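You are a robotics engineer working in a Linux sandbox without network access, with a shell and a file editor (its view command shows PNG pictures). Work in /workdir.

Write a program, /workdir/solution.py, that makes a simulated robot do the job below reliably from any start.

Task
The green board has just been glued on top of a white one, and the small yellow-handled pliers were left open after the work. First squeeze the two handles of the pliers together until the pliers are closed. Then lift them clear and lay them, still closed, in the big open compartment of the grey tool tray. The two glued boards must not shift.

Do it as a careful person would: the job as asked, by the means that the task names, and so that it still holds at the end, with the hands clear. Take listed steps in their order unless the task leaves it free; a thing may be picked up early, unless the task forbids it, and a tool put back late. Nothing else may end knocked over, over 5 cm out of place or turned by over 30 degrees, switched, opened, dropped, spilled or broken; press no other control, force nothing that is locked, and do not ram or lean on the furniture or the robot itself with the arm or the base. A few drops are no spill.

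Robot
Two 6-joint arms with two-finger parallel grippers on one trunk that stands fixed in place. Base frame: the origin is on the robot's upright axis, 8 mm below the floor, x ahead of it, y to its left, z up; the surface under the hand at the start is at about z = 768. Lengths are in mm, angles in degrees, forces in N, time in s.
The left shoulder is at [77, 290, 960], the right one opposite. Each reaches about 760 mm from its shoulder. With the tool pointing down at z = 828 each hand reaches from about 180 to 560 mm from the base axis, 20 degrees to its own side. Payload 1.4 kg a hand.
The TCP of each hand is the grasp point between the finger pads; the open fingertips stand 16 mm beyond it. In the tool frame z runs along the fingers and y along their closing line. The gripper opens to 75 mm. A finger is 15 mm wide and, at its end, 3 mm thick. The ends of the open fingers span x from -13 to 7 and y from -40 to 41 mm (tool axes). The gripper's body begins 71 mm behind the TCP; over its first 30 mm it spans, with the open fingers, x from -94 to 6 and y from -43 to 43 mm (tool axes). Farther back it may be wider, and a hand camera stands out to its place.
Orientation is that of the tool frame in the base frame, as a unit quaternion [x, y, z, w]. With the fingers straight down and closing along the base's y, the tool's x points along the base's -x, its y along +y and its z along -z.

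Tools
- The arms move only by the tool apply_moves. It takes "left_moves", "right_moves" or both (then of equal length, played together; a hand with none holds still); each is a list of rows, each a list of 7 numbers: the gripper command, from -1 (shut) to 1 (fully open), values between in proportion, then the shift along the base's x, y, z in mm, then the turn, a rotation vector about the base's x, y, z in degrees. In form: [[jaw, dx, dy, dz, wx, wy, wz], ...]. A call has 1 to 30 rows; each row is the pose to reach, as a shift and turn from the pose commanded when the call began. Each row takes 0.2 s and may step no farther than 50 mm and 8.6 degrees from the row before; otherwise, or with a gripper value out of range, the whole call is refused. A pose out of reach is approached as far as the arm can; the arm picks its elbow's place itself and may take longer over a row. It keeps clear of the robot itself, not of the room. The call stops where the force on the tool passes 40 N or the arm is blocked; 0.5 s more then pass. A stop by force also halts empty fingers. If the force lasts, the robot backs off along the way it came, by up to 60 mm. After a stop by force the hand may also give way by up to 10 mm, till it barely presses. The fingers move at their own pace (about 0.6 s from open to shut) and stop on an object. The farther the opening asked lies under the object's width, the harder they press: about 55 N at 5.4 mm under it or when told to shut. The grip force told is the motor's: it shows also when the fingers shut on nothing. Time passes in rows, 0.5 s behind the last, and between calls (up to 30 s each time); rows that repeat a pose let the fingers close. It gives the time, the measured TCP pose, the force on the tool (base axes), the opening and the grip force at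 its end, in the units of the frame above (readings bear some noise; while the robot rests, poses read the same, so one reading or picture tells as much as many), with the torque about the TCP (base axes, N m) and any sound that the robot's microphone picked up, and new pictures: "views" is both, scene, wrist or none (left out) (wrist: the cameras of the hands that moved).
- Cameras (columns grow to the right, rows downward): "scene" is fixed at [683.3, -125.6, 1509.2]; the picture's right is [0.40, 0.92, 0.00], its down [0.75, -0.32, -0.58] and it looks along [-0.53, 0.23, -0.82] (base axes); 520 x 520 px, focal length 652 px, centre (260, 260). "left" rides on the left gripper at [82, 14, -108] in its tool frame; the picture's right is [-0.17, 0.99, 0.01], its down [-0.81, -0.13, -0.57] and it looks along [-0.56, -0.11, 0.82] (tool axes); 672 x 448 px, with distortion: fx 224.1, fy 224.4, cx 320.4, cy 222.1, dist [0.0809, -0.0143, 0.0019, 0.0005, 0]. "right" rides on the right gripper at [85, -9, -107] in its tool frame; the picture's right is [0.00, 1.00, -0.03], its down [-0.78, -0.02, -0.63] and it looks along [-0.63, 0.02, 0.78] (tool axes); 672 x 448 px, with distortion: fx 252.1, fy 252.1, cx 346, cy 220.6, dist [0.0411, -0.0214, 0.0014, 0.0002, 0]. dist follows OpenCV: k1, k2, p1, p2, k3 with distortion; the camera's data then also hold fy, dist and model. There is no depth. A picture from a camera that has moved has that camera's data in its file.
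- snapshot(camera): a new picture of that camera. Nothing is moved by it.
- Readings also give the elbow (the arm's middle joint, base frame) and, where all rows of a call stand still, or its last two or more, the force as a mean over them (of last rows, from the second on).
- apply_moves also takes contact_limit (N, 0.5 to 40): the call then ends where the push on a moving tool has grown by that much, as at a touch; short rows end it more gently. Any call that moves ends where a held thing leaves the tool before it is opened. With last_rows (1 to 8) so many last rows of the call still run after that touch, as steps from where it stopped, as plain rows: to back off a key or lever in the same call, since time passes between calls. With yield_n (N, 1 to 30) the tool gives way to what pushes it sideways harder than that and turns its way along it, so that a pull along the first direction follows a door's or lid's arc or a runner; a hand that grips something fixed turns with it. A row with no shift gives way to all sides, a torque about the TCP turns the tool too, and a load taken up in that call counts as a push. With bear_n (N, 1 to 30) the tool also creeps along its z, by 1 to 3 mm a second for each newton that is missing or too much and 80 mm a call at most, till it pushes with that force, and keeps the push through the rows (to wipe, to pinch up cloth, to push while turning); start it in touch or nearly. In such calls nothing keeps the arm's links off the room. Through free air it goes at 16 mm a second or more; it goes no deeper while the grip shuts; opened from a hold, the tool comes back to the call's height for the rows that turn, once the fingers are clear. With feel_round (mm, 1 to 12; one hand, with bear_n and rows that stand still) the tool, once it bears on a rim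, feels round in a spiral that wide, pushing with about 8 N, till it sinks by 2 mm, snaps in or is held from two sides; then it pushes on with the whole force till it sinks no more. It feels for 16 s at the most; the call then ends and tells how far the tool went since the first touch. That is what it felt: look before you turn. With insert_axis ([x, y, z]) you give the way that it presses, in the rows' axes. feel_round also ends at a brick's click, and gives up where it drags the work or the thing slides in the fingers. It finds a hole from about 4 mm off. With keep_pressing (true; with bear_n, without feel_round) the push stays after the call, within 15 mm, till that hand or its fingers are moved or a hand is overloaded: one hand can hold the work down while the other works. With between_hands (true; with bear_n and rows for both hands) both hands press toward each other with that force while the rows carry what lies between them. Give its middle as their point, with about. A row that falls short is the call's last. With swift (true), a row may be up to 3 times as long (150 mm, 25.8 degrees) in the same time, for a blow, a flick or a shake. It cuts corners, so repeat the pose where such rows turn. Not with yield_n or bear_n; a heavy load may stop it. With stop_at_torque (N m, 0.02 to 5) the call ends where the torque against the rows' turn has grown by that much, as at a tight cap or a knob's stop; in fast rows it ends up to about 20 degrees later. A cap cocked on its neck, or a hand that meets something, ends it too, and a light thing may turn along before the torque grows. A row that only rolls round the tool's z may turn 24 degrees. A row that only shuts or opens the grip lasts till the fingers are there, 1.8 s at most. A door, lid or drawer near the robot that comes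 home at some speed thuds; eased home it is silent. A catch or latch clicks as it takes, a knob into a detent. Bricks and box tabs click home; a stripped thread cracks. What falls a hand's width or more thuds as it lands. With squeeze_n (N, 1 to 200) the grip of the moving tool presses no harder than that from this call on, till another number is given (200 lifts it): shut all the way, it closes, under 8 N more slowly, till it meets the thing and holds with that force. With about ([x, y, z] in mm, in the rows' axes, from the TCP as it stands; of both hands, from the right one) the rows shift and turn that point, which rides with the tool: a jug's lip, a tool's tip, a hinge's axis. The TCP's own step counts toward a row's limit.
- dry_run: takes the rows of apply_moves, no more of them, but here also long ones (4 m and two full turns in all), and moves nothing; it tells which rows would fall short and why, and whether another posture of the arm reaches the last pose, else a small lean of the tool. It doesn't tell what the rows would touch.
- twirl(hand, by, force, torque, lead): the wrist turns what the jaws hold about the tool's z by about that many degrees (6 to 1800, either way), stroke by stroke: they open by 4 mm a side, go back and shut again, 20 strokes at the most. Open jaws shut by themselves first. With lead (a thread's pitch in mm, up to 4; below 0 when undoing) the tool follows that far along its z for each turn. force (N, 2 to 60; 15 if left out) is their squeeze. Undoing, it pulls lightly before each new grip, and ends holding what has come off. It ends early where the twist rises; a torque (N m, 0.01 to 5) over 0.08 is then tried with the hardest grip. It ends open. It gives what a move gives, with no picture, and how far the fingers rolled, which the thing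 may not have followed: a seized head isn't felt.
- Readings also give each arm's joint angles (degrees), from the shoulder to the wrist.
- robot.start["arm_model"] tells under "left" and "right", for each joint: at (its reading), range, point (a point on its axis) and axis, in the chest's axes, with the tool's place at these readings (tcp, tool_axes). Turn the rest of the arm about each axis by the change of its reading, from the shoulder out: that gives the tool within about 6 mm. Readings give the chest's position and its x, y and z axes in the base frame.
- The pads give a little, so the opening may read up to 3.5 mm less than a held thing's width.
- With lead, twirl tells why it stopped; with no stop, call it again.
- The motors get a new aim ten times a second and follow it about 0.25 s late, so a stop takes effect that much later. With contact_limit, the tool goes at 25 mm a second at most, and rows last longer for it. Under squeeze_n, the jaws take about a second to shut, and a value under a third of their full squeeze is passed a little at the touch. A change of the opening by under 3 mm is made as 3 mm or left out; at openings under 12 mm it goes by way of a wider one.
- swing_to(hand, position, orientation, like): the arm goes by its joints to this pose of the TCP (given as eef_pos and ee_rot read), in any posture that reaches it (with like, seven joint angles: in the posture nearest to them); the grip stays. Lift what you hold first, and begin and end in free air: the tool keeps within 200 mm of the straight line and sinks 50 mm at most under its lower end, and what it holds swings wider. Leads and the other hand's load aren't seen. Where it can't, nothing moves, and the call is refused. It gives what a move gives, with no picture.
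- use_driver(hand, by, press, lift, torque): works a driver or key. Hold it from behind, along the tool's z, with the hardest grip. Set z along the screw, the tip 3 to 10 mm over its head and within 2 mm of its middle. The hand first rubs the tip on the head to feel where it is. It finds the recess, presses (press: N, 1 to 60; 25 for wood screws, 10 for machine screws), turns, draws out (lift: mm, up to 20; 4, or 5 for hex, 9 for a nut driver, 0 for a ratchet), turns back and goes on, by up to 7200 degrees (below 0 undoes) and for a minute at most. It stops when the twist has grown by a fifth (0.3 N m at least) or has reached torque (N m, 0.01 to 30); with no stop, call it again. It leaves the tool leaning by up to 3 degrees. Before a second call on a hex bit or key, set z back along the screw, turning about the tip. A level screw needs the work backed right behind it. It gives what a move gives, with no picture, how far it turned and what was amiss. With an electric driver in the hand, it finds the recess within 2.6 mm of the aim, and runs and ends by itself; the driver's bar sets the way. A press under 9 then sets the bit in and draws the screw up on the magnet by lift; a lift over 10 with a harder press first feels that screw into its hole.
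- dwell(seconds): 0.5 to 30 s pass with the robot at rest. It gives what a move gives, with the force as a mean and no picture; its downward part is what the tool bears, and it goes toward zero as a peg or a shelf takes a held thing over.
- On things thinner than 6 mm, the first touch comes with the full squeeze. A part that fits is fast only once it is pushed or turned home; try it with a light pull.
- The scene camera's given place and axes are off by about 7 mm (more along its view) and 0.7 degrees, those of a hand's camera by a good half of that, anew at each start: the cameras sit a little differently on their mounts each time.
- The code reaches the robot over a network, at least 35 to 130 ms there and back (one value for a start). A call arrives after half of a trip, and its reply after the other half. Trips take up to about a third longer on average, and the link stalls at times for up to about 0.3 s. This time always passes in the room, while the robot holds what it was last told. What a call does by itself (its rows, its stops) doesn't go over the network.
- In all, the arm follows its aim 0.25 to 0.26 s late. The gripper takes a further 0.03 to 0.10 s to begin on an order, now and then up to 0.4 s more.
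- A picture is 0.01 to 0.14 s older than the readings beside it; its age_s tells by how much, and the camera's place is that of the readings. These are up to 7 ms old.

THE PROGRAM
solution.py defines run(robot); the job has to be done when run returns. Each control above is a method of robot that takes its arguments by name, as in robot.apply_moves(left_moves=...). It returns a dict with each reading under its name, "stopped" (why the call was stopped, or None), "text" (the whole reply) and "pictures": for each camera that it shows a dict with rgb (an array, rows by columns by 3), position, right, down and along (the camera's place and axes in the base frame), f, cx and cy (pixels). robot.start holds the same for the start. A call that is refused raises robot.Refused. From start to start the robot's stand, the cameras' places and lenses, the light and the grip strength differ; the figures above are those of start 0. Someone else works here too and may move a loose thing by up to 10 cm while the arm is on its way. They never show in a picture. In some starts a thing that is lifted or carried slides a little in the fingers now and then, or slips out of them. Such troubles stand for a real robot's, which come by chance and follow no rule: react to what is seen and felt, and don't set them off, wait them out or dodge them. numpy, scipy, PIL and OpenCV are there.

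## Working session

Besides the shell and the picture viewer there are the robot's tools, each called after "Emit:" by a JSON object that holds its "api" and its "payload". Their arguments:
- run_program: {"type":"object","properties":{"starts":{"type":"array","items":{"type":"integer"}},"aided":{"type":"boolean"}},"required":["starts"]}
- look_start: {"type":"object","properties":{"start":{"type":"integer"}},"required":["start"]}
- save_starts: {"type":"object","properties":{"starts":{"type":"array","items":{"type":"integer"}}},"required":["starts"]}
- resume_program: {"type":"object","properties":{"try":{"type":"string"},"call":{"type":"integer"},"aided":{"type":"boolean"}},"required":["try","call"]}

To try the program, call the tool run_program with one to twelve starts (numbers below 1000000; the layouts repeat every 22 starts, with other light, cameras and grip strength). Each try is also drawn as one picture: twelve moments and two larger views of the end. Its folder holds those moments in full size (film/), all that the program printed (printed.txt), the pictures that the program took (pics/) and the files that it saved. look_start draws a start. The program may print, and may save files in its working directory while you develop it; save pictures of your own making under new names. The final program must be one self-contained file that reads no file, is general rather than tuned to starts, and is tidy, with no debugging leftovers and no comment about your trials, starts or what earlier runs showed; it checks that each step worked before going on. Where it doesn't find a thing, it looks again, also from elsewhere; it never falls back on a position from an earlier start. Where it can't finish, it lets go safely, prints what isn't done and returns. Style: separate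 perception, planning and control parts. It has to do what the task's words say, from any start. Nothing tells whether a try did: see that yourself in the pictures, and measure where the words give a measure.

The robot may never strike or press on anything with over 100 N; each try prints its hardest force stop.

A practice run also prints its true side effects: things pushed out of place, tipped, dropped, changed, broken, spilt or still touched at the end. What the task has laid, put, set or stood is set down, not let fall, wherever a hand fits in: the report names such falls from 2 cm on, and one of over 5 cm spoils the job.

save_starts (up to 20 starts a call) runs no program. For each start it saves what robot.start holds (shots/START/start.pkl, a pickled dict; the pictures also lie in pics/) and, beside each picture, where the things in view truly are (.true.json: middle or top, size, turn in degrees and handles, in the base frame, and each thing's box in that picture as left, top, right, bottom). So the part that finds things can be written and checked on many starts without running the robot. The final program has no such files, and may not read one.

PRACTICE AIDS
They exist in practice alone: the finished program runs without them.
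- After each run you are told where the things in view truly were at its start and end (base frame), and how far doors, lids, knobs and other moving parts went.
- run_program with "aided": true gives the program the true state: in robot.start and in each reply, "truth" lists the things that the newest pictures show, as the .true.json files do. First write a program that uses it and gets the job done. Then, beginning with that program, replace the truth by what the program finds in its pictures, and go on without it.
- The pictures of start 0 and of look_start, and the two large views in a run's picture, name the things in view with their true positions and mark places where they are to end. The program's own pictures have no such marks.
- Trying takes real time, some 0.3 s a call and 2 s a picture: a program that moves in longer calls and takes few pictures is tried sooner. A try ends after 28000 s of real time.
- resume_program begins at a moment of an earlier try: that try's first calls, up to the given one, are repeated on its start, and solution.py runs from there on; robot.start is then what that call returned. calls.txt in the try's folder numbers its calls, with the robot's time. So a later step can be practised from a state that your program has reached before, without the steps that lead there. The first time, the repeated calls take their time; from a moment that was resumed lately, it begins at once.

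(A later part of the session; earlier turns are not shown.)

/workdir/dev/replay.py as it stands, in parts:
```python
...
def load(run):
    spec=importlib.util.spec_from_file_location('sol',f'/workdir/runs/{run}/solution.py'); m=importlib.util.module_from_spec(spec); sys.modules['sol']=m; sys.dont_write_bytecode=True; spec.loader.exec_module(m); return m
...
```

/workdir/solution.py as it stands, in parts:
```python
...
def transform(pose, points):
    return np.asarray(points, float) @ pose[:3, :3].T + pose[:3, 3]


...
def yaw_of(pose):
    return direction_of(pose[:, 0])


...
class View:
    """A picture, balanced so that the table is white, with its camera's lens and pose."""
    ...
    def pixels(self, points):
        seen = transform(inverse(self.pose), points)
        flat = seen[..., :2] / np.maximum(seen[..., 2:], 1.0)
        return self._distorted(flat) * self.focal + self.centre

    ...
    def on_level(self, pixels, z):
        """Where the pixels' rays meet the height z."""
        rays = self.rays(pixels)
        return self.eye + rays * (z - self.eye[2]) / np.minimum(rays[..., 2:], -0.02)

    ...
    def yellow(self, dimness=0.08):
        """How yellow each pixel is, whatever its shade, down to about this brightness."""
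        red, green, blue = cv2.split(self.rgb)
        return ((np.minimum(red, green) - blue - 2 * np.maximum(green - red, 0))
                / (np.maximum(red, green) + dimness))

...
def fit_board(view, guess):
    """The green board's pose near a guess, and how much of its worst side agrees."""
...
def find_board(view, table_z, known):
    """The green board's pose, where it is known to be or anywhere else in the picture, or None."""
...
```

Emit:
{"api": "run_program", "payload": {"starts": [2211,2212,2213,2214,2215,2216,2217,2218,2219,2220,2221]}}

```text
start 2211: the program ran to its end; ended at 99 s after 54 calls; force stops 0; side effects: none; picture: runs/040_start2211/film.png
truly, at the start (base frame, mm): small pliers middle [415.0, -150.0, 780.0], turned 174.0 degrees; pliers handle middle [410.0, -138.0, 781.0], turned to -0.1 degrees (shut -16.0, open 3.0); grey tool tray top [376.0, 84.0, 755.0], turned 175.0 degrees; green printed cover middle [415.0, -150.0, 770.0], turned 174.0 degrees; white printed plaque middle [415.0, -150.0, 758.0], turned 174.0 degrees; grey tool tray middle [394.0, 51.0, 765.0], turned 175.0 degrees; blue screwdriver middle [424.0, 78.0, 763.0], turned 174.0 degrees; crochet hook middle [509.0, 157.0, 755.0], turned 174.0 degrees; white yarn skein middle [564.0, 1.0, 791.0], turned -17.0 degrees; white yarn length middle [599.0, 170.0, 759.0]; yarn end middle [599.0, -62.0, 758.0]; tweezer leg middle [639.0, 55.0, 757.0], turned to -0.0 degrees (shut 0.0, open 6.0); black tweezers middle [641.0, 61.0, 758.0], turned 173.0 degrees; hex driver middle [670.0, 136.0, 758.0], turned 174.0 degrees; white printed bracket middle [655.0, -337.0, 774.0], turned 174.0 degrees
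truly, at the end (base frame, mm): small pliers middle [363.0, 89.0, 760.0], turned -120.0 degrees; pliers handle middle [356.0, 93.0, 761.0], turned to -16.0 degrees (shut -16.0, open 3.0); grey tool tray top [376.0, 84.0, 755.0], turned 175.0 degrees; green printed cover middle [415.0, -150.0, 770.0], turned 174.0 degrees; white printed plaque middle [415.0, -150.0, 758.0], turned 174.0 degrees; grey tool tray middle [394.0, 51.0, 765.0], turned 175.0 degrees; blue screwdriver middle [424.0, 78.0, 763.0], turned 174.0 degrees; crochet hook middle [509.0, 157.0, 755.0], turned 174.0 degrees; white yarn skein middle [564.0, 1.0, 791.0], turned -17.0 degrees; white yarn length middle [599.0, 170.0, 759.0]; yarn end middle [599.0, -62.0, 758.0]; tweezer leg middle [639.0, 55.0, 757.0], turned to -0.0 degrees (shut 0.0, open 6.0); black tweezers middle [641.0, 61.0, 758.0], turned 173.0 degrees; hex driver middle [670.0, 136.0, 758.0], turned 174.0 degrees
truly, parts that move: pliers handle turns from -16 (shut) to 3 (open) degrees: -0.1 at the start, -16 to -0.1 on the way, -16 at the end; tweezer leg turns from 0 (shut) to 6 (open) degrees: -0 at the start, -0 to -0 on the way, -0 at the end
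Done: the pliers lie closed in the tray's big compartment.

start 2212: the program ran to its end; ended at 110 s after 60 calls; force stops 0; side effects: none; picture: runs/040_start2212/film.png
truly, at the start (base frame, mm): small pliers middle [375.0, -205.0, 780.0], turned 177.0 degrees; pliers handle middle [369.0, -194.0, 780.0], turned to -0.0 degrees (shut -16.0, open 3.0); grey tool tray top [316.0, 28.0, 754.0], turned 177.0 degrees; green printed cover middle [375.0, -205.0, 770.0], turned 177.0 degrees; white printed plaque middle [375.0, -205.0, 758.0], turned 177.0 degrees; grey tool tray middle [335.0, -4.0, 764.0], turned 177.0 degrees; blue screwdriver middle [370.0, 22.0, 762.0], turned 177.0 degrees; crochet hook middle [450.0, 107.0, 754.0], turned 177.0 degrees; white yarn skein middle [515.0, -45.0, 790.0], turned -14.0 degrees; white yarn length middle [524.0, 126.0, 759.0]; tweezer leg middle [586.0, 13.0, 756.0], turned to -0.0 degrees (shut 0.0, open 6.0); hex driver middle [612.0, 95.0, 757.0], turned 177.0 degrees; white printed bracket middle [626.0, -378.0, 773.0], turned 177.0 degrees
truly, at the end (base frame, mm): small pliers middle [312.0, 29.0, 759.0], turned -107.0 degrees; pliers handle middle [304.0, 31.0, 760.0], turned to -16.0 degrees (shut -16.0, open 3.0); grey tool tray top [315.0, 28.0, 754.0], turned 177.0 degrees; green printed cover middle [375.0, -205.0, 770.0], turned 177.0 degrees; white printed plaque middle [375.0, -205.0, 758.0], turned 177.0 degrees; grey tool tray middle [335.0, -4.0, 764.0], turned 177.0 degrees; blue screwdriver middle [369.0, 22.0, 762.0], turned 177.0 degrees; crochet hook middle [450.0, 107.0, 754.0], turned 177.0 degrees; white yarn skein middle [515.0, -45.0, 790.0], turned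 -14.0 degrees; white yarn length middle [524.0, 126.0, 759.0]; tweezer leg middle [586.0, 13.0, 756.0], turned to -0.0 degrees (shut 0.0, open 6.0); black tweezers middle [588.0, 19.0, 758.0], turned 177.0 degrees; hex driver middle [612.0, 95.0, 757.0], turned 177.0 degrees
truly, parts that move: pliers handle turns from -16 (shut) to 3 (open) degrees: -0 at the start, -16 to -0 on the way, -16 at the end; tweezer leg turns from 0 (shut) to 6 (open) degrees: -0 at the start, -0 to -0 on the way, -0 at the end
Done: the pliers lie closed in the tray's big compartment.

start 2213: the program ran to its end; ended at 100 s after 54 calls; force stops 0; side effects: none; picture: runs/040_start2213/film.png
truly, at the start (base frame, mm): small pliers middle [393.0, -171.0, 790.0], turned -178.0 degrees; pliers handle middle [386.0, -160.0, 790.0], turned to -0.0 degrees (shut -16.0, open 3.0); grey tool tray top [322.0, 46.0, 764.0], turned -168.0 degrees; green printed cover middle [393.0, -171.0, 780.0], turned -178.0 degrees; white printed plaque middle [393.0, -171.0, 768.0], turned -178.0 degrees; blue screwdriver middle [369.0, 55.0, 772.0], turned -178.0 degrees; grey tool tray middle [348.0, 21.0, 774.0], turned -168.0 degrees; crochet hook middle [443.0, 146.0, 764.0], turned -178.0 degrees; white yarn skein middle [519.0, 0.0, 800.0], turned -9.0 degrees; white yarn length middle [535.0, 166.0, 768.0]; yarn end middle [563.0, -58.0, 767.0]; tweezer leg middle [586.0, 63.0, 766.0], turned to -0.0 degrees (shut 0.0, open 6.0); white printed bracket middle [658.0, -322.0, 785.0], turned -178.0 degrees; black tweezers middle [587.0, 69.0, 768.0], turned -178.0 degrees; hex driver middle [604.0, 148.0, 767.0], turned -178.0 degrees
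truly, at the end (base frame, mm): small pliers middle [318.0, 49.0, 770.0], turned -173.0 degrees; pliers handle middle [316.0, 58.0, 770.0], turned to -16.0 degrees (shut -16.0, open 3.0); grey tool tray top [322.0, 46.0, 764.0], turned -168.0 degrees; green printed cover middle [392.0, -171.0, 780.0], turned -178.0 degrees; white printed plaque middle [393.0, -171.0, 768.0], turned -178.0 degrees; blue screwdriver middle [369.0, 55.0, 772.0], turned -178.0 degrees; grey tool tray middle [348.0, 21.0, 774.0], turned -168.0 degrees; crochet hook middle [443.0, 146.0, 764.0], turned -178.0 degrees; white yarn skein middle [519.0, 0.0, 800.0], turned -9.0 degrees; white yarn length middle [535.0, 166.0, 768.0]; tweezer leg middle [586.0, 63.0, 766.0], turned to -0.0 degrees (shut 0.0, open 6.0); yarn end middle [563.0, -58.0, 767.0]; black tweezers middle [587.0, 69.0, 768.0], turned -178.0 degrees; hex driver middle [604.0, 148.0, 767.0], turned -178.0 degrees
truly, parts that move: pliers handle turns from -16 (shut) to 3 (open) degrees: -0 at the start, -16 to -0 on the way, -16 at the end; tweezer leg turns from 0 (shut) to 6 (open) degrees: -0 at the start, -0 to -0 on the way, -0 at the end
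Done: the pliers lie closed in the tray's big compartment.

start 2214: the program ran to its end; ended at 153 s after 90 calls; force stops 0; side effects: none; picture: runs/040_start2214/film.png
truly, at the start (base frame, mm): small pliers middle [412.0, -75.0, 783.0], turned -174.0 degrees; pliers handle middle [405.0, -65.0, 784.0], turned to -0.1 degrees (shut -16.0, open 3.0); grey tool tray top [320.0, 143.0, 758.0], turned -175.0 degrees; green printed cover middle [412.0, -75.0, 773.0], turned -174.0 degrees; white printed plaque middle [412.0, -75.0, 761.0], turned -174.0 degrees; blue screwdriver middle [373.0, 149.0, 766.0], turned -174.0 degrees; grey tool tray middle [343.0, 114.0, 767.0], turned -175.0 degrees; crochet hook middle [441.0, 245.0, 758.0], turned -174.0 degrees; white yarn skein middle [527.0, 103.0, 794.0], turned -5.0 degrees; white yarn length middle [521.0, 275.0, 762.0]; yarn end middle [575.0, 49.0, 761.0]; tweezer leg middle [595.0, 165.0, 759.0], turned to -0.0 degrees (shut 0.0, open 6.0); black tweezers middle [596.0, 170.0, 761.0], turned -178.0 degrees; hex driver middle [602.0, 257.0, 761.0], turned -174.0 degrees; white printed bracket middle [687.0, -209.0, 777.0], turned -174.0 degrees
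truly, at the end (base frame, mm): small pliers middle [316.0, 142.0, 763.0], turned -99.0 degrees; pliers handle middle [308.0, 144.0, 763.0], turned to -16.0 degrees (shut -16.0, open 3.0); grey tool tray top [318.0, 141.0, 758.0], turned -174.0 degrees; green printed cover middle [412.0, -75.0, 773.0], turned -174.0 degrees; white printed plaque middle [412.0, -75.0, 761.0], turned -174.0 degrees; grey tool tray middle [342.0, 112.0, 767.0], turned -174.0 degrees; blue screwdriver middle [371.0, 148.0, 766.0], turned -174.0 degrees; crochet hook middle [441.0, 245.0, 758.0], turned -174.0 degrees; white yarn skein middle [527.0, 103.0, 794.0], turned -5.0 degrees; white yarn length middle [521.0, 275.0, 762.0]; yarn end middle [575.0, 49.0, 761.0]; tweezer leg middle [595.0, 165.0, 759.0], turned to -0.0 degrees (shut 0.0, open 6.0); black tweezers middle [596.0, 170.0, 761.0], turned -178.0 degrees; hex driver middle [602.0, 257.0, 761.0], turned -174.0 degrees
truly, parts that move: pliers handle turns from -16 (shut) to 3 (open) degrees: -0.1 at the start, -16 to -0.1 on the way, -16 at the end; tweezer leg turns from 0 (shut) to 6 (open) degrees: -0 at the start, -0 to -0 on the way, -0 at the end
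Trying again: the arm stopped (stopped in row 9 (right hand): the held thing left the tool; the commanded pose is now the measured one).
Done: the pliers lie closed in the tray's big compartment.

start 2215: the program ran to its end; ended at 105 s after 61 calls; force stops 0; side effects: none; picture: runs/040_start2215/film.png
truly, at the start (base frame, mm): small pliers middle [336.0, -124.0, 786.0], turned 178.0 degrees; pliers handle middle [330.0, -113.0, 786.0], turned to -0.0 degrees (shut -16.0, open 3.0); grey tool tray top [280.0, 107.0, 760.0], turned 180.0 degrees; green printed cover middle [336.0, -124.0, 775.0], turned 178.0 degrees; white printed plaque middle [336.0, -124.0, 763.0], turned 178.0 degrees; grey tool tray middle [301.0, 76.0, 769.0], turned 180.0 degrees; blue screwdriver middle [329.0, 103.0, 768.0], turned 178.0 degrees; white yarn skein middle [475.0, 37.0, 796.0], turned -13.0 degrees; crochet hook middle [409.0, 189.0, 760.0], turned 178.0 degrees; white printed bracket middle [589.0, -295.0, 780.0], turned 178.0 degrees; yarn end middle [514.0, -24.0, 763.0]; white yarn length middle [497.0, 207.0, 764.0]; tweezer leg middle [545.0, 96.0, 762.0], turned to -0.0 degrees (shut 0.0, open 6.0); black tweezers middle [547.0, 101.0, 764.0], turned 177.0 degrees; hex driver middle [570.0, 178.0, 763.0], turned 178.0 degrees
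truly, at the end (base frame, mm): small pliers middle [267.0, 104.0, 765.0], turned -176.0 degrees; pliers handle middle [266.0, 113.0, 766.0], turned to -16.0 degrees (shut -16.0, open 3.0); grey tool tray top [280.0, 107.0, 760.0], turned 180.0 degrees; green printed cover middle [336.0, -124.0, 775.0], turned 178.0 degrees; white printed plaque middle [336.0, -124.0, 763.0], turned 178.0 degrees; blue screwdriver middle [329.0, 103.0, 768.0], turned 178.0 degrees; grey tool tray middle [301.0, 76.0, 769.0], turned 180.0 degrees; crochet hook middle [409.0, 189.0, 760.0], turned 178.0 degrees; white yarn skein middle [475.0, 37.0, 796.0], turned -13.0 degrees; white yarn length middle [497.0, 207.0, 764.0]; tweezer leg middle [545.0, 96.0, 762.0], turned to -0.0 degrees (shut 0.0, open 6.0); yarn end middle [514.0, -24.0, 763.0]; black tweezers middle [547.0, 101.0, 764.0], turned 177.0 degrees; hex driver middle [570.0, 178.0, 763.0], turned 178.0 degrees
truly, parts that move: pliers handle turns from -16 (shut) to 3 (open) degrees: -0 at the start, -16 to -0 on the way, -16 at the end; tweezer leg turns from 0 (shut) to 6 (open) degrees: -0 at the start, -0 to -0 on the way, -0 at the end
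Done: the pliers lie closed in the tray's big compartment.

start 2216: the program ran to its end; ended at 310 s after 191 calls; force stops 0; side effects: pliers tipped; picture: runs/040_start2216/film.png
truly, at the start (base frame, mm): small pliers middle [441.0, -99.0, 786.0], turned -176.0 degrees; pliers handle middle [434.0, -89.0, 787.0], turned to 0.0 degrees (shut -16.0, open 3.0); grey tool tray top [353.0, 126.0, 761.0], turned -176.0 degrees; green printed cover middle [441.0, -99.0, 776.0], turned -176.0 degrees; white printed plaque middle [441.0, -99.0, 764.0], turned -176.0 degrees; grey tool tray middle [377.0, 96.0, 771.0], turned -176.0 degrees; blue screwdriver middle [410.0, 127.0, 769.0], turned -176.0 degrees; crochet hook middle [479.0, 219.0, 761.0], turned -176.0 degrees; white yarn skein middle [561.0, 76.0, 797.0], turned -7.0 degrees; white yarn length middle [560.0, 248.0, 765.0]; white printed bracket middle [711.0, -241.0, 779.0], turned -176.0 degrees; tweezer leg middle [639.0, 130.0, 762.0], turned to -0.0 degrees (shut 0.0, open 6.0); black tweezers middle [642.0, 135.0, 764.0], turned 173.0 degrees
truly, at the end (base frame, mm): small pliers middle [345.0, 115.0, 766.0], turned 7.0 degrees; pliers handle middle [344.0, 123.0, 766.0], turned to -16.0 degrees (shut -16.0, open 3.0); grey tool tray top [349.0, 126.0, 761.0], turned -178.0 degrees; green printed cover middle [441.0, -99.0, 776.0], turned -176.0 degrees; white printed plaque middle [441.0, -99.0, 764.0], turned -176.0 degrees; grey tool tray middle [372.0, 94.0, 771.0], turned -178.0 degrees; blue screwdriver middle [406.0, 125.0, 769.0], turned -177.0 degrees; crochet hook middle [479.0, 219.0, 761.0], turned -176.0 degrees; white yarn skein middle [561.0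, 76.0, 797.0], turned -7.0 degrees; white yarn length middle [560.0, 248.0, 765.0]; tweezer leg middle [639.0, 130.0, 762.0], turned to -0.0 degrees (shut 0.0, open 6.0); black tweezers middle [642.0, 135.0, 764.0], turned 173.0 degrees; hex driver middle [640.0, 227.0, 764.0], turned -176.0 degrees
truly, parts that move: pliers handle turns from -16 (shut) to 3 (open) degrees: 0 at the start, -16 to 0 on the way, -16 at the end; tweezer leg turns from 0 (shut) to 6 (open) degrees: -0 at the start, -0 to -0 on the way, -0 at the end
Trying again: the arm stopped (stopped in row 7 (right hand): the held thing left the tool; the commanded pose is now the measured one).
Trying again: the arm stopped (stopped in row 11 (right hand): the held thing left the tool; the commanded pose is now the measured one).
Trying again: the arm stopped (stopped in row 6 (right hand): the held thing left the tool; the commanded pose is now the measured one).
Trying again: the arm stopped (stopped in row 11 (right hand): the held thing left the tool; the commanded pose is now the measured one).
Trying again: the pliers didn't close.
Done: the pliers lie closed in the tray's big compartment.

start 2217: the program ran to its end; ended at 114 s after 63 calls; force stops 0; side effects: none; picture: runs/040_start2217/film.png
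truly, at the start (base frame, mm): small pliers middle [380.0, -118.0, 788.0], turned -178.0 degrees; pliers handle middle [373.0, -108.0, 788.0], turned to -0.1 degrees (shut -16.0, open 3.0); grey tool tray top [301.0, 111.0, 762.0], turned -178.0 degrees; green printed cover middle [380.0, -118.0, 778.0], turned -178.0 degrees; white printed plaque middle [380.0, -118.0, 766.0], turned -178.0 degrees; blue screwdriver middle [358.0, 110.0, 771.0], turned -178.0 degrees; grey tool tray middle [324.0, 79.0, 773.0], turned -178.0 degrees; white yarn skein middle [507.0, 52.0, 799.0], turned -9.0 degrees; crochet hook middle [430.0, 199.0, 763.0], turned -178.0 degrees; white yarn length middle [510.0, 217.0, 767.0]; tweezer leg middle [573.0, 116.0, 764.0], turned to -0.0 degrees (shut 0.0, open 6.0); black tweezers middle [574.0, 122.0, 766.0], turned -178.0 degrees; hex driver middle [592.0, 200.0, 765.0], turned -178.0 degrees; white printed bracket middle [644.0, -270.0, 781.0], turned -178.0 degrees
truly, at the end (base frame, mm): small pliers middle [299.0, 116.0, 768.0], turned -105.0 degrees; pliers handle middle [291.0, 118.0, 768.0], turned to -16.0 degrees (shut -16.0, open 3.0); grey tool tray top [301.0, 111.0, 762.0], turned -178.0 degrees; green printed cover middle [380.0, -118.0, 778.0], turned -178.0 degrees; white printed plaque middle [380.0, -118.0, 766.0], turned -178.0 degrees; grey tool tray middle [324.0, 79.0, 773.0], turned -178.0 degrees; blue screwdriver middle [358.0, 110.0, 771.0], turned -178.0 degrees; crochet hook middle [430.0, 199.0, 763.0], turned -178.0 degrees; white yarn skein middle [507.0, 52.0, 799.0], turned -9.0 degrees; white yarn length middle [510.0, 217.0, 767.0]; tweezer leg middle [573.0, 116.0, 764.0], turned to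 -0.0 degrees (shut 0.0, open 6.0); black tweezers middle [574.0, 122.0, 766.0], turned -178.0 degrees; hex driver middle [592.0, 200.0, 765.0], turned -178.0 degrees
truly, parts that move: pliers handle turns from -16 (shut) to 3 (open) degrees: -0.1 at the start, -16 to -0.1 on the way, -16 at the end; tweezer leg turns from 0 (shut) to 6 (open) degrees: -0 at the start, -0 to -0 on the way, -0 at the end
Done: the pliers lie closed in the tray's big compartment.

start 2218: the program ran to its end; ended at 97 s after 56 calls; force stops 0; side effects: none; picture: runs/040_start2218/film.png
truly, at the start (base frame, mm): small pliers middle [331.0, -172.0, 785.0], turned 173.0 degrees; pliers handle middle [326.0, -161.0, 786.0], turned to -0.0 degrees (shut -16.0, open 3.0); grey tool tray top [287.0, 66.0, 760.0], turned 173.0 degrees; green printed cover middle [331.0, -172.0, 775.0], turned 173.0 degrees; white printed plaque middle [331.0, -172.0, 763.0], turned 173.0 degrees; grey tool tray middle [305.0, 31.0, 770.0], turned 173.0 degrees; blue screwdriver middle [343.0, 57.0, 768.0], turned 173.0 degrees; white yarn skein middle [482.0, -23.0, 796.0], turned -18.0 degrees; crochet hook middle [428.0, 134.0, 760.0], turned 173.0 degrees; white printed bracket middle [570.0, -362.0, 778.0], turned 173.0 degrees; yarn end middle [516.0, -86.0, 763.0]; white yarn length middle [521.0, 142.0, 764.0]; tweezer leg middle [557.0, 30.0, 762.0], turned to -0.0 degrees (shut 0.0, open 6.0); black tweezers middle [559.0, 36.0, 763.0], turned 173.0 degrees; hex driver middle [588.0, 111.0, 763.0], turned 173.0 degrees
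truly, at the end (base frame, mm): small pliers middle [285.0, 69.0, 765.0], turned 166.0 degrees; pliers handle middle [287.0, 77.0, 766.0], turned to -16.0 degrees (shut -16.0, open 3.0); grey tool tray top [287.0, 66.0, 760.0], turned 173.0 degrees; green printed cover middle [331.0, -172.0, 775.0], turned 173.0 degrees; white printed plaque middle [331.0, -172.0, 763.0], turned 173.0 degrees; blue screwdriver middle [343.0, 57.0, 768.0], turned 173.0 degrees; grey tool tray middle [305.0, 31.0, 770.0], turned 173.0 degrees; crochet hook middle [428.0, 134.0, 760.0], turned 173.0 degrees; white yarn skein middle [482.0, -23.0, 796.0], turned -18.0 degrees; white yarn length middle [521.0, 142.0, 764.0]; tweezer leg middle [557.0, 30.0, 762.0], turned to -0.0 degrees (shut 0.0, open 6.0); black tweezers middle [559.0, 36.0, 763.0], turned 173.0 degrees; yarn end middle [516.0, -86.0, 763.0]; hex driver middle [588.0, 111.0, 763.0], turned 173.0 degrees
truly, parts that move: pliers handle turns from -16 (shut) to 3 (open) degrees: -0 at the start, -16 to -0 on the way, -16 at the end; tweezer leg turns from 0 (shut) to 6 (open) degrees: -0 at the start, -0 to -0 on the way, -0 at the end
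Done: the pliers lie closed in the tray's big compartment.

start 2219: the program ran to its end; ended at 102 s after 57 calls; force stops 0; side effects: none; picture: runs/040_start2219/film.png
truly, at the start (base frame, mm): small pliers middle [436.0, -101.0, 789.0], turned -176.0 degrees; pliers handle middle [429.0, -90.0, 789.0], turned to -0.0 degrees (shut -16.0, open 3.0); grey tool tray top [348.0, 124.0, 763.0], turned -176.0 degrees; green printed cover middle [436.0, -101.0, 778.0], turned -176.0 degrees; white printed plaque middle [436.0, -101.0, 766.0], turned -176.0 degrees; grey tool tray middle [372.0, 94.0, 773.0], turned -176.0 degrees; blue screwdriver middle [404.0, 126.0, 771.0], turned -176.0 degrees; crochet hook middle [473.0, 218.0, 763.0], turned -176.0 degrees; white yarn skein middle [556.0, 75.0, 799.0], turned -7.0 degrees; yarn end middle [601.0, 19.0, 766.0]; white yarn length middle [554.0, 252.0, 767.0]; tweezer leg middle [619.0, 141.0, 764.0], turned to -0.0 degrees (shut 0.0, open 6.0); black tweezers middle [620.0, 147.0, 766.0], turned -176.0 degrees; white printed bracket middle [706.0, -242.0, 783.0], turned -176.0 degrees
truly, at the end (base frame, mm): small pliers middle [342.0, 128.0, 768.0], turned -101.0 degrees; pliers handle middle [334.0, 130.0, 769.0], turned to -16.0 degrees (shut -16.0, open 3.0); grey tool tray top [348.0, 124.0, 763.0], turned -176.0 degrees; green printed cover middle [436.0, -101.0, 778.0], turned -176.0 degrees; white printed plaque middle [436.0, -101.0, 766.0], turned -176.0 degrees; grey tool tray middle [372.0, 94.0, 773.0], turned -176.0 degrees; blue screwdriver middle [404.0, 126.0, 771.0], turned -176.0 degrees; crochet hook middle [473.0, 218.0, 763.0], turned -176.0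 degrees; white yarn skein middle [556.0, 75.0, 799.0], turned -7.0 degrees; white yarn length middle [554.0, 252.0, 767.0]; yarn end middle [601.0, 19.0, 766.0]; tweezer leg middle [619.0, 141.0, 764.0], turned to -0.0 degrees (shut 0.0, open 6.0); black tweezers middle [620.0, 147.0, 766.0], turned -176.0 degrees; hex driver middle [635.0, 226.0, 766.0], turned -176.0 degrees
truly, parts that move: pliers handle turns from -16 (shut) to 3 (open) degrees: -0 at the start, -16 to -0 on the way, -16 at the end; tweezer leg turns from 0 (shut) to 6 (open) degrees: -0 at the start, -0 to -0 on the way, -0 at the end
Done: the pliers lie closed in the tray's big compartment.

start 2220: the program ran to its end; ended at 146 s after 85 calls; force stops 0; side effects: none; picture: runs/040_start2220/film.png
truly, at the start (base frame, mm): small pliers middle [387.0, -117.0, 782.0], turned -178.0 degrees; pliers handle middle [381.0, -107.0, 782.0], turned to 0.0 degrees (shut -16.0, open 3.0); grey tool tray top [309.0, 113.0, 756.0], turned -178.0 degrees; green printed cover middle [387.0, -117.0, 772.0], turned -178.0 degrees; white printed plaque middle [387.0, -117.0, 760.0], turned -178.0 degrees; blue screwdriver middle [366.0, 111.0, 765.0], turned -178.0 degrees; grey tool tray middle [332.0, 81.0, 767.0], turned -178.0 degrees; white yarn skein middle [515.0, 53.0, 792.0], turned -9.0 degrees; crochet hook middle [439.0, 200.0, 756.0], turned -178.0 degrees; white yarn length middle [506.0, 211.0, 761.0]; yarn end middle [558.0, -5.0, 760.0]; hex driver middle [601.0, 201.0, 759.0], turned -178.0 degrees
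truly, at the end (base frame, mm): small pliers middle [301.0, 103.0, 762.0], turned 175.0 degrees; pliers handle middle [302.0, 111.0, 762.0], turned to -16.0 degrees (shut -16.0, open 3.0); grey tool tray top [309.0, 113.0, 756.0], turned -178.0 degrees; green printed cover middle [387.0, -117.0, 772.0], turned -178.0 degrees; white printed plaque middle [387.0, -117.0, 760.0], turned -178.0 degrees; blue screwdriver middle [366.0, 111.0, 765.0], turned -178.0 degrees; grey tool tray middle [332.0, 81.0, 767.0], turned -178.0 degrees; crochet hook middle [439.0, 200.0, 756.0], turned -178.0 degrees; white yarn skein middle [515.0, 53.0, 792.0], turned -9.0 degrees; white yarn length middle [506.0, 211.0, 761.0]; hex driver middle [601.0, 201.0, 759.0], turned -178.0 degrees
truly, parts that move: pliers handle turns from -16 (shut) to 3 (open) degrees: 0 at the start, -16 to 0 on the way, -16 at the end; tweezer leg turns from 0 (shut) to 6 (open) degrees: -0 at the start, -0 to -0 on the way, -0 at the end
Trying again: the arm stopped (stopped in row 8 (right hand): the held thing left the tool; the commanded pose is now the measured one).
Done: the pliers lie closed in the tray's big compartment.

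start 2221: the program ran to its end; ended at 100 s after 56 calls; force stops 0; side effects: none; picture: runs/040_start2221/film.png
truly, at the start (base frame, mm): small pliers middle [349.0, -168.0, 784.0], turned 173.0 degrees; pliers handle middle [344.0, -155.0, 785.0], turned to -0.0 degrees (shut -16.0, open 3.0); grey tool tray top [314.0, 62.0, 758.0], turned 175.0 degrees; green printed cover middle [349.0, -168.0, 774.0], turned 173.0 degrees; white printed plaque middle [349.0, -168.0, 762.0], turned 173.0 degrees; grey tool tray middle [332.0, 29.0, 768.0], turned 175.0 degrees; blue screwdriver middle [360.0, 60.0, 767.0], turned 173.0 degrees; white yarn skein middle [500.0, -18.0, 795.0], turned -18.0 degrees; crochet hook middle [445.0, 139.0, 759.0], turned 173.0 degrees; white yarn length middle [524.0, 146.0, 763.0]; yarn end middle [534.0, -81.0, 762.0]; tweezer leg middle [574.0, 36.0, 760.0], turned to -0.0 degrees (shut 0.0, open 6.0); black tweezers middle [577.0, 41.0, 762.0], turned 173.0 degrees; hex driver middle [606.0, 116.0, 761.0], turned 173.0 degrees; white printed bracket middle [589.0, -357.0, 779.0], turned 173.0 degrees
truly, at the end (base frame, mm): small pliers middle [304.0, 64.0, 764.0], turned -121.0 degrees; pliers handle middle [296.0, 68.0, 765.0], turned to -16.0 degrees (shut -16.0, open 3.0); grey tool tray top [314.0, 62.0, 758.0], turned 175.0 degrees; green printed cover middle [349.0, -168.0, 774.0], turned 173.0 degrees; white printed plaque middle [349.0, -168.0, 762.0], turned 173.0 degrees; grey tool tray middle [332.0, 29.0, 768.0], turned 175.0 degrees; blue screwdriver middle [360.0, 60.0, 767.0], turned 173.0 degrees; crochet hook middle [445.0, 139.0, 759.0], turned 173.0 degrees; white yarn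 skein middle [500.0, -18.0, 795.0], turned -18.0 degrees; white yarn length middle [524.0, 146.0, 763.0]; yarn end middle [534.0, -81.0, 762.0]; tweezer leg middle [574.0, 36.0, 760.0], turned to -0.0 degrees (shut 0.0, open 6.0); black tweezers middle [577.0, 41.0, 762.0], turned 173.0 degrees; hex driver middle [606.0, 116.0, 761.0], turned 173.0 degrees
truly, parts that move: pliers handle turns from -16 (shut) to 3 (open) degrees: -0 at the start, -16 to -0 on the way, -16 at the end; tweezer leg turns from 0 (shut) to 6 (open) degrees: -0 at the start, -0 to -0 on the way, -0 at the end
Done: the pliers lie closed in the tray's big compartment.
```

View /workdir/runs/040_start2216/film.png

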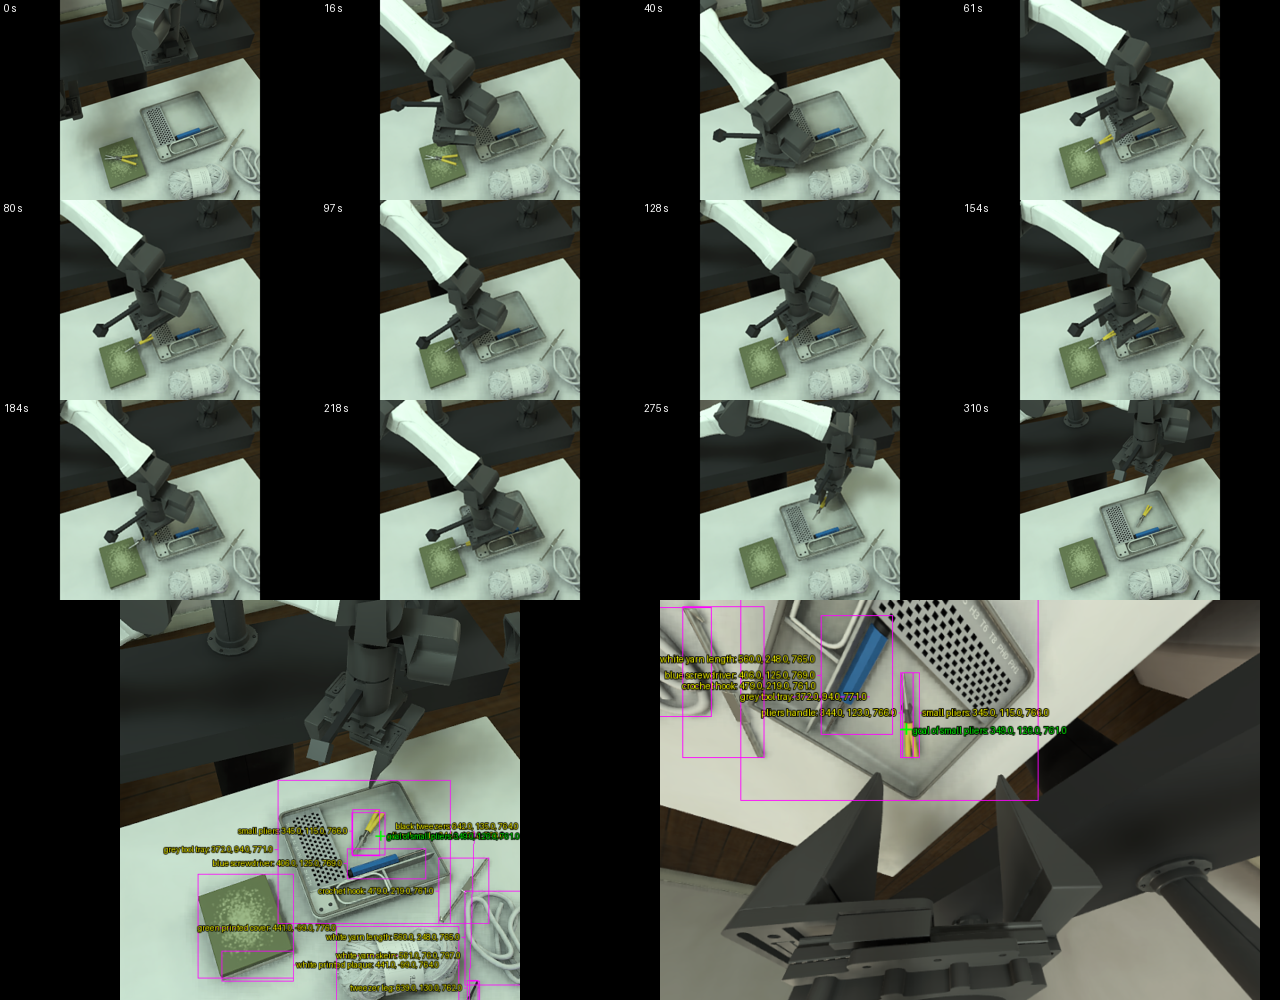

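View /workdir/runs/040_start2213/film.png

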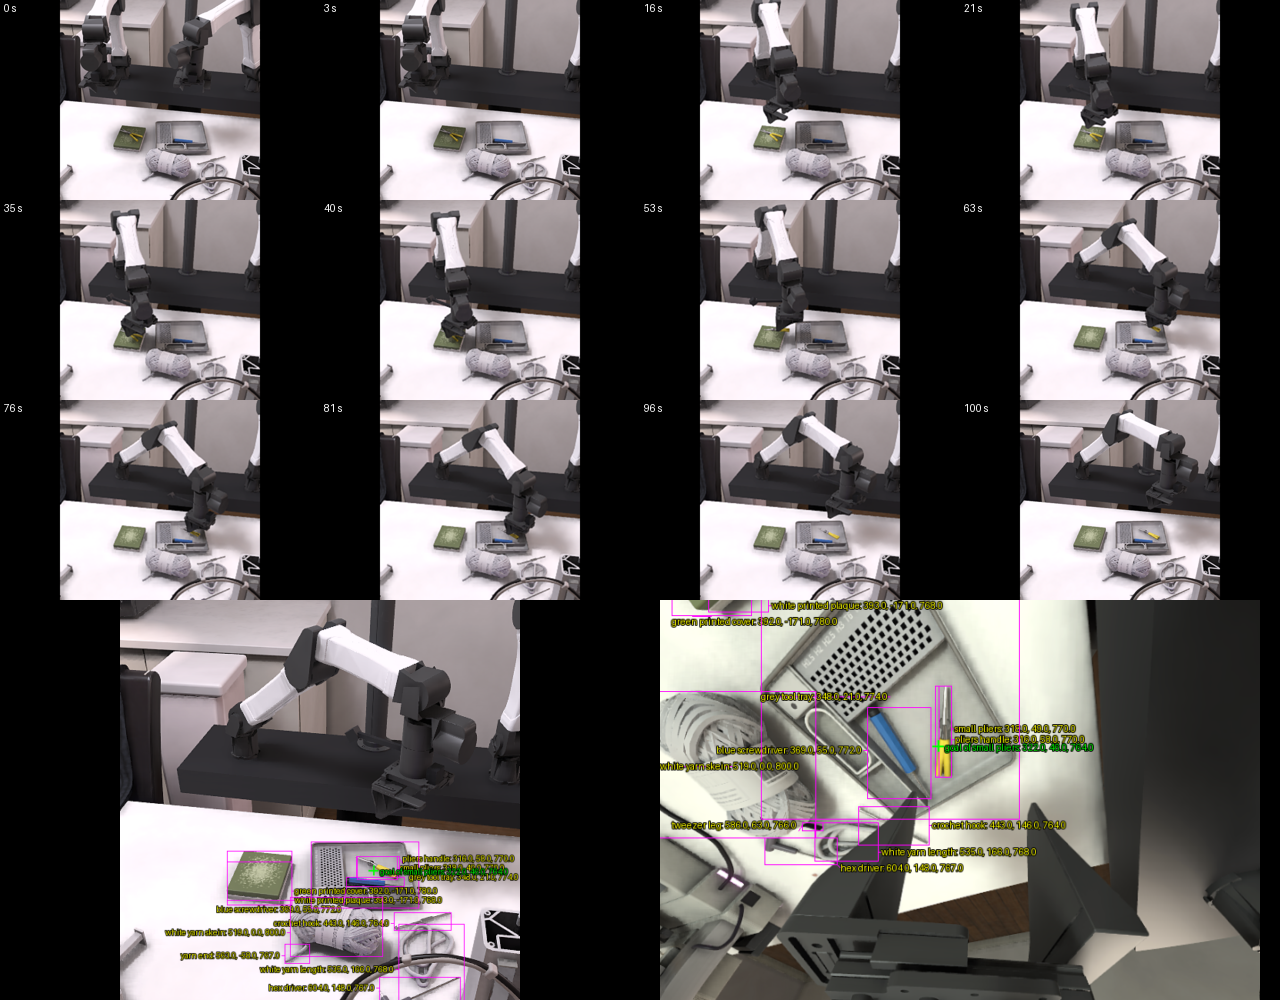

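```bash
cd /workdir && ls runs/040_start2213/film runs/040_start2213/pics; python3 -c "
from PIL import Image; import glob
for f in sorted(glob.glob('runs/040_start2213/film/*.png')): print(f, Image.open(f).size)"; ls runs/040_start2216/pics | grep -v json | tr '\n' ' '
```

```text
runs/040_start2213/film:
00_0s.png
01_3s.png
02_16s.png
03_21s.png
04_35s.png
05_40s.png
06_53s.png
07_63s.png
08_76s.png
09_81s.png
10_96s.png
11_100s.png

runs/040_start2213/pics:
000_left.json
000_left.png
000_right.json
000_right.png
000_scene.json
000_scene.png
002_scene.json
002_scene.png
004_right.json
004_right.png
007_right.json
007_right.png
009_right.json
009_right.png
014_right.json
014_right.png
016_right.json
016_right.png
019_right.json
019_right.png
027_right.json
027_right.png
033_right.json
033_right.png
040_right.json
040_right.png
045_right.json
045_right.png
062_right.json
062_right.png
064_right.json
064_right.png
067_right.json
067_right.png
runs/040_start2213/film/00_0s.png (640, 400)
runs/040_start2213/film/01_3s.png (640, 400)
runs/040_start2213/film/02_16s.png (640, 400)
runs/040_start2213/film/03_21s.png (640, 400)
runs/040_start2213/film/04_35s.png (640, 400)
runs/040_start2213/film/05_40s.png (640, 400)
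runs/040_start2213/film/06_53s.png (640, 400)
runs/040_start2213/film/07_63s.png (640, 400)
runs/040_start2213/film/08_76s.png (640, 400)
runs/040_start2213/film/09_81s.png (640, 400)
runs/040_start2213/film/10_96s.png (640, 400)
runs/040_start2213/film/11_100s.png (640, 400)
000_left.png 000_right.png 000_scene.png 002_scene.png 004_right.png 007_right.png 009_right.png 013_right.png 016_right.png 019_right.png 033_right.png 038_right.png 045_right.png 047_right.png 050_right.png 052_right.png 055_right.png 059_right.png 061_right.png 064_right.png 078_right.png 087_right.png 089_right.png 092_right.png 095_right.png 098_right.png 100_right.png 110_right.png 117_right.png 120_right.png 122_right.png 126_right.png 128_right.png 130_right.png 139_right.png 146_right.png 148_right.png 151_right.png 154_right.png 157_right.png 159_right.png 167_right.png 172_right.png 175_right.png 177_right.png 180_right.png 183_right.png 185_right.png 194_right.png 198_right.png 201_right.png 205_right.png 219_right.png 221_right.png 224_right.png 
```

```bash
cd /workdir && cat > dev/boardshift.py <<'EOF'
"""Sub-pixel shift of the green board between the first and last film frame (fixed scene camera)."""
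import sys, glob, json, numpy as np, cv2
sys.path.insert(0, '/workdir')
sys.dont_write_bytecode = True
import solution as S
from PIL import Image
def view(run, frame):
    d = json.load(open(f'{run}/pics/000_scene.json'))
    d = d.get('camera', d) if isinstance(d.get('camera', None), dict) else d
    im = np.array(Image.open(frame).convert('RGB'))[:, 120:520]
    d = dict(d); d['rgb'] = cv2.resize(im, (520, 520), interpolation=cv2.INTER_CUBIC)
    return S.View(d, 0.01)
for run in sys.argv[1:]:
    fr = sorted(glob.glob(f'{run}/film/*.png'))
    vs = [view(run, f) for f in fr]
    last = S.find_board(vs[-1], 762, None)
    if last is None:
        print(run, 'board hidden in last frame'); continue
    first = None
    for k in range(4):
        p, a = S.fit_board(vs[k], last)
        if a > 0.4: first = p; break
    if first is None:
        print(run, 'board hidden in the early frames'); continue
    z = last[2, 3]
    eye = vs[0].eye
    at = lambda p: eye + (p[:3, 3] - eye) * (z - eye[2]) / (p[2, 3] - eye[2])
    d = at(last) - at(first)
    print(run, 'frame', k, 'shift %.2f %.2f  |%.2f| mm  turn %.2f deg' % (d[0], d[1], np.hypot(*d[:2]), (S.yaw_of(last) - S.yaw_of(first) + 90) % 180 - 90))
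EOF
python3 dev/boardshift.py runs/039_* runs/040_* runs/032_start106
```

```text
runs/039_start2200 frame 0 shift 0.02 0.04  |0.04| mm  turn -0.02 deg
runs/039_start2201 frame 0 shift 0.01 0.08  |0.08| mm  turn -0.07 deg
runs/039_start2202 frame 0 shift 0.13 0.25  |0.28| mm  turn 0.16 deg
runs/039_start2203 frame 0 shift 0.02 0.05  |0.06| mm  turn -0.06 deg
runs/039_start2204 board hidden in last frame
runs/039_start2205 frame 0 shift -0.01 0.03  |0.03| mm  turn 0.01 deg
runs/039_start2206 frame 0 shift -0.04 0.03  |0.05| mm  turn -0.01 deg
runs/039_start2207 frame 0 shift -0.00 0.01  |0.01| mm  turn 0.00 deg
runs/039_start2208 frame 0 shift 0.02 0.10  |0.10| mm  turn 0.01 deg
runs/039_start2209 frame 0 shift -0.06 -0.08  |0.10| mm  turn 0.02 deg
runs/039_start2210 board hidden in last frame
runs/040_start2211 frame 0 shift 0.04 0.05  |0.06| mm  turn -0.05 deg
runs/040_start2212 board hidden in last frame
runs/040_start2213 frame 0 shift -0.03 0.08  |0.09| mm  turn -0.08 deg
runs/040_start2214 frame 0 shift 0.03 0.11  |0.11| mm  turn -0.05 deg
runs/040_start2215 board hidden in the early frames
runs/040_start2216 board hidden in last frame
runs/040_start2217 frame 0 shift -0.01 0.08  |0.08| mm  turn -0.01 deg
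runs/040_start2218 frame 0 shift -0.04 0.08  |0.09| mm  turn 0.09 deg
runs/040_start2219 frame 0 shift 0.06 0.03  |0.07| mm  turn -0.02 deg
runs/040_start2220 frame 0 shift -0.02 0.01  |0.03| mm  turn -0.02 deg
runs/040_start2221 frame 0 shift 0.01 0.06  |0.07| mm  turn -0.09 deg
runs/032_start106 frame 0 shift -0.32 -1.83  |1.86| mm  turn 0.70 deg
```

```bash
cd /workdir && cat > dev/boardshift2.py <<'EOF'
import sys, glob, json, numpy as np, cv2
sys.path.insert(0, '/workdir'); sys.dont_write_bytecode = True
import solution as S
from PIL import Image
tiles = []
for run in sys.argv[1:]:
    d = json.load(open(f'{run}/pics/000_scene.json'))
    d = dict(d['camera'] if isinstance(d.get('camera'), dict) else d)
    def view(rgb): return S.View({**d, 'rgb': rgb}, 0.7)
    v0 = view(np.array(Image.open(f'{run}/pics/002_scene.png').convert('RGB')))
    board = S.find_board(v0, 762, None)
    fr = sorted(glob.glob(f'{run}/film/*.png'))
    ims = [cv2.resize(np.array(Image.open(f).convert('RGB'))[:, 120:520], (520, 520), interpolation=cv2.INTER_CUBIC) for f in (fr[0], fr[-1])]
    if board is None:
        print(run, 'no board fit'); continue
    def poly(h, z=0): return np.rint(v0.pixels(S.transform(board, [[sx*h[0], sy*h[1], z] for sx, sy in ((1,1),(1,-1),(-1,-1),(-1,1))]))).astype(np.int32)
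    mask = np.zeros((520, 520), np.uint8)
    cv2.fillPoly(mask, [poly(S.BOARD_HALF + 6)], 1); cv2.fillPoly(mask, [poly(S.BOARD_HALF + 4, -12)], 1)
    cv2.fillPoly(mask, [poly(S.BOARD_HALF - 8)], 0)
    mask[cv2.dilate((view(ims[0]).yellow(0.6) > 0.2).astype(np.uint8), np.ones((11, 11))) > 0] = 0
    a, b = (i[..., 2].astype(np.float32) for i in ims)
    cc, w = cv2.findTransformECC(a, b, np.eye(2, 3, dtype=np.float32), cv2.MOTION_EUCLIDEAN, (3, 200, 1e-7), mask, 3)
    c = v0.pixels(board[:3, 3]); sh = v0.on_level(w @ [*c, 1], board[2, 3]) - board[:3, 3]
    print(run, 'cc %.4f shift %.2f %.2f |%.2f| mm, turn %.2f' % (cc, *sh[:2], np.hypot(*sh[:2]), np.degrees(np.arctan2(w[1, 0], w[0, 0]))))
    x, y = np.clip(c.astype(int), 70, 450)
    tiles.append(np.vstack([cv2.resize(i[y-70:y+70, x-70:x+70], (210, 210)) for i in ims]))
Image.fromarray(np.hstack(tiles)).save('dev/boardshift.png')
EOF
python3 dev/boardshift2.py runs/039_start2204 runs/039_start2210 runs/040_start2212 runs/040_start2215 runs/040_start2216 runs/040_start2213 runs/032_start106; md5sum solution.py runs/040_start2221/solution.py; grep -c "left the tool" runs/039_*/printed.txt runs/040_*/printed.txt | grep -v ":0"
```

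```text
runs/039_start2204 no board fit
runs/039_start2210 cc 0.9757 shift 0.12 -0.11 |0.17| mm, turn 0.11
runs/040_start2212 cc 0.9310 shift 0.74 0.32 |0.81| mm, turn 0.13
runs/040_start2215 no board fit
runs/040_start2216 cc 0.8489 shift 1.02 -0.14 |1.03| mm, turn 0.46
runs/040_start2213 cc 0.9617 shift 1.05 0.48 |1.15| mm, turn 0.37
runs/032_start106 cc 0.8727 shift -0.33 -3.39 |3.41| mm, turn -0.21
460e19714772b51824a73ab3ea5bd475  solution.py
460e19714772b51824a73ab3ea5bd475  runs/040_start2221/solution.py
runs/039_start2202/printed.txt:2
runs/039_start2205/printed.txt:1
runs/039_start2209/printed.txt:2
runs/039_start2210/printed.txt:2
runs/040_start2214/printed.txt:1
runs/040_start2216/printed.txt:4
runs/040_start2220/printed.txt:1
```

View /workdir/dev/boardshift.png

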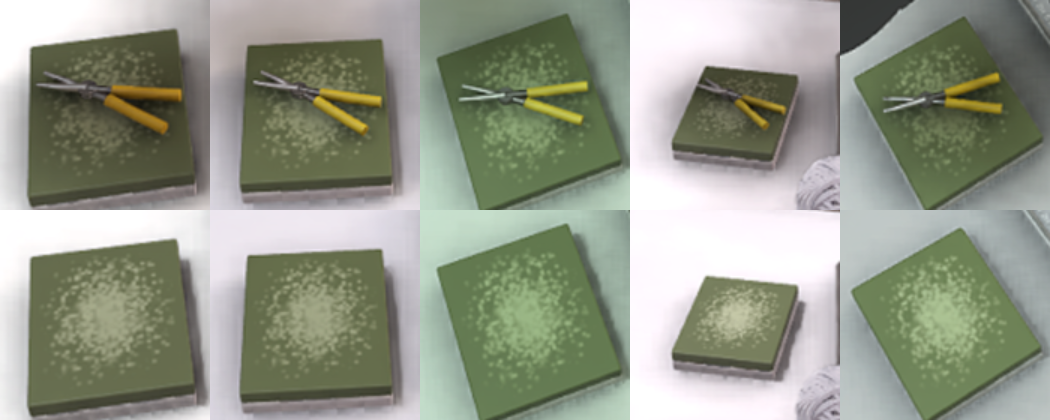

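```bash
cd /workdir && f=$(ls shots/*/pics/*scene*.true.json | head -1); head -c 900 $f; echo; cat dev/p4_resume.py | head -30
```

```text
{"time_s": 0.0, "things": [{"name": "small pliers", "centre": [409.0, -96.0, 796.0], "size": [63.0, 77.0, 11.0], "yaw": -180.0, "tilt": 0, "foot_top_z": [791.0, 802.0], "box": [155, 426, 231, 449]}, {"name": "pliers handle", "centre": [403.0, -86.0, 797.0], "moves": "turns", "axis": [0.0, 0.0, 1.0], "pivot": [398.0, -107.0, 797.0], "now": -0.0, "shut_open": [-16.0, 3.0], "box": [154, 421, 233, 437]}, {"name": "grey tool tray", "top": [343.0, 133.0, 771.0], "size": [116.0, 116.0], "yaw": -176.0}, {"name": "green printed cover", "centre": [409.0, -96.0, 786.0], "size": [120.0, 100.0, 12.0], "yaw": -180.0, "tilt": 0, "foot_top_z": [780.0, 792.0], "box": [138, 378, 257, 508]}, {"name": "white printed plaque", "centre": [409.0, -96.0, 774.0], "size": [120.0, 100.0, 12.0], "yaw": -180.0, "tilt": 0, "foot_top_z": [768.0, 780.0], "box": [172, 472, 257, 511]}, {"name": "grey tool tray", "centre":

# ---- resume support
_rn,_rc=open('/workdir/dev/resume.txt').read().split()
_OL=_pk.load(open('/workdir/runs/'+_rn+'/log.pkl','rb')); _ORIG=_OL[0][2]
_init=Job.__init__
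def _init2(j,robot):
    robot.start={**_ORIG,**{k:v for k,v in robot.start.items() if k!='pictures'}}; _init(j,robot); a=j.arm
    now=a.reply; a.reply=_ORIG; j.note_mount(View(_ORIG['pictures']['right'],HAND_TILT_DOUBT)); j.mount_agreement=1; aim=a.reading
    for n,k,r in _OL[1:int(_rc)+1]:
        if 'right_moves' in k:
            a.reply=r; aim=a.reading if r['stopped'] else stepped(aim,np.array(k['right_moves'][-1][1:]))
    a.reply=now; a.aim=aim if int(_rc) else a.reading
Job.__init__=_init2
```

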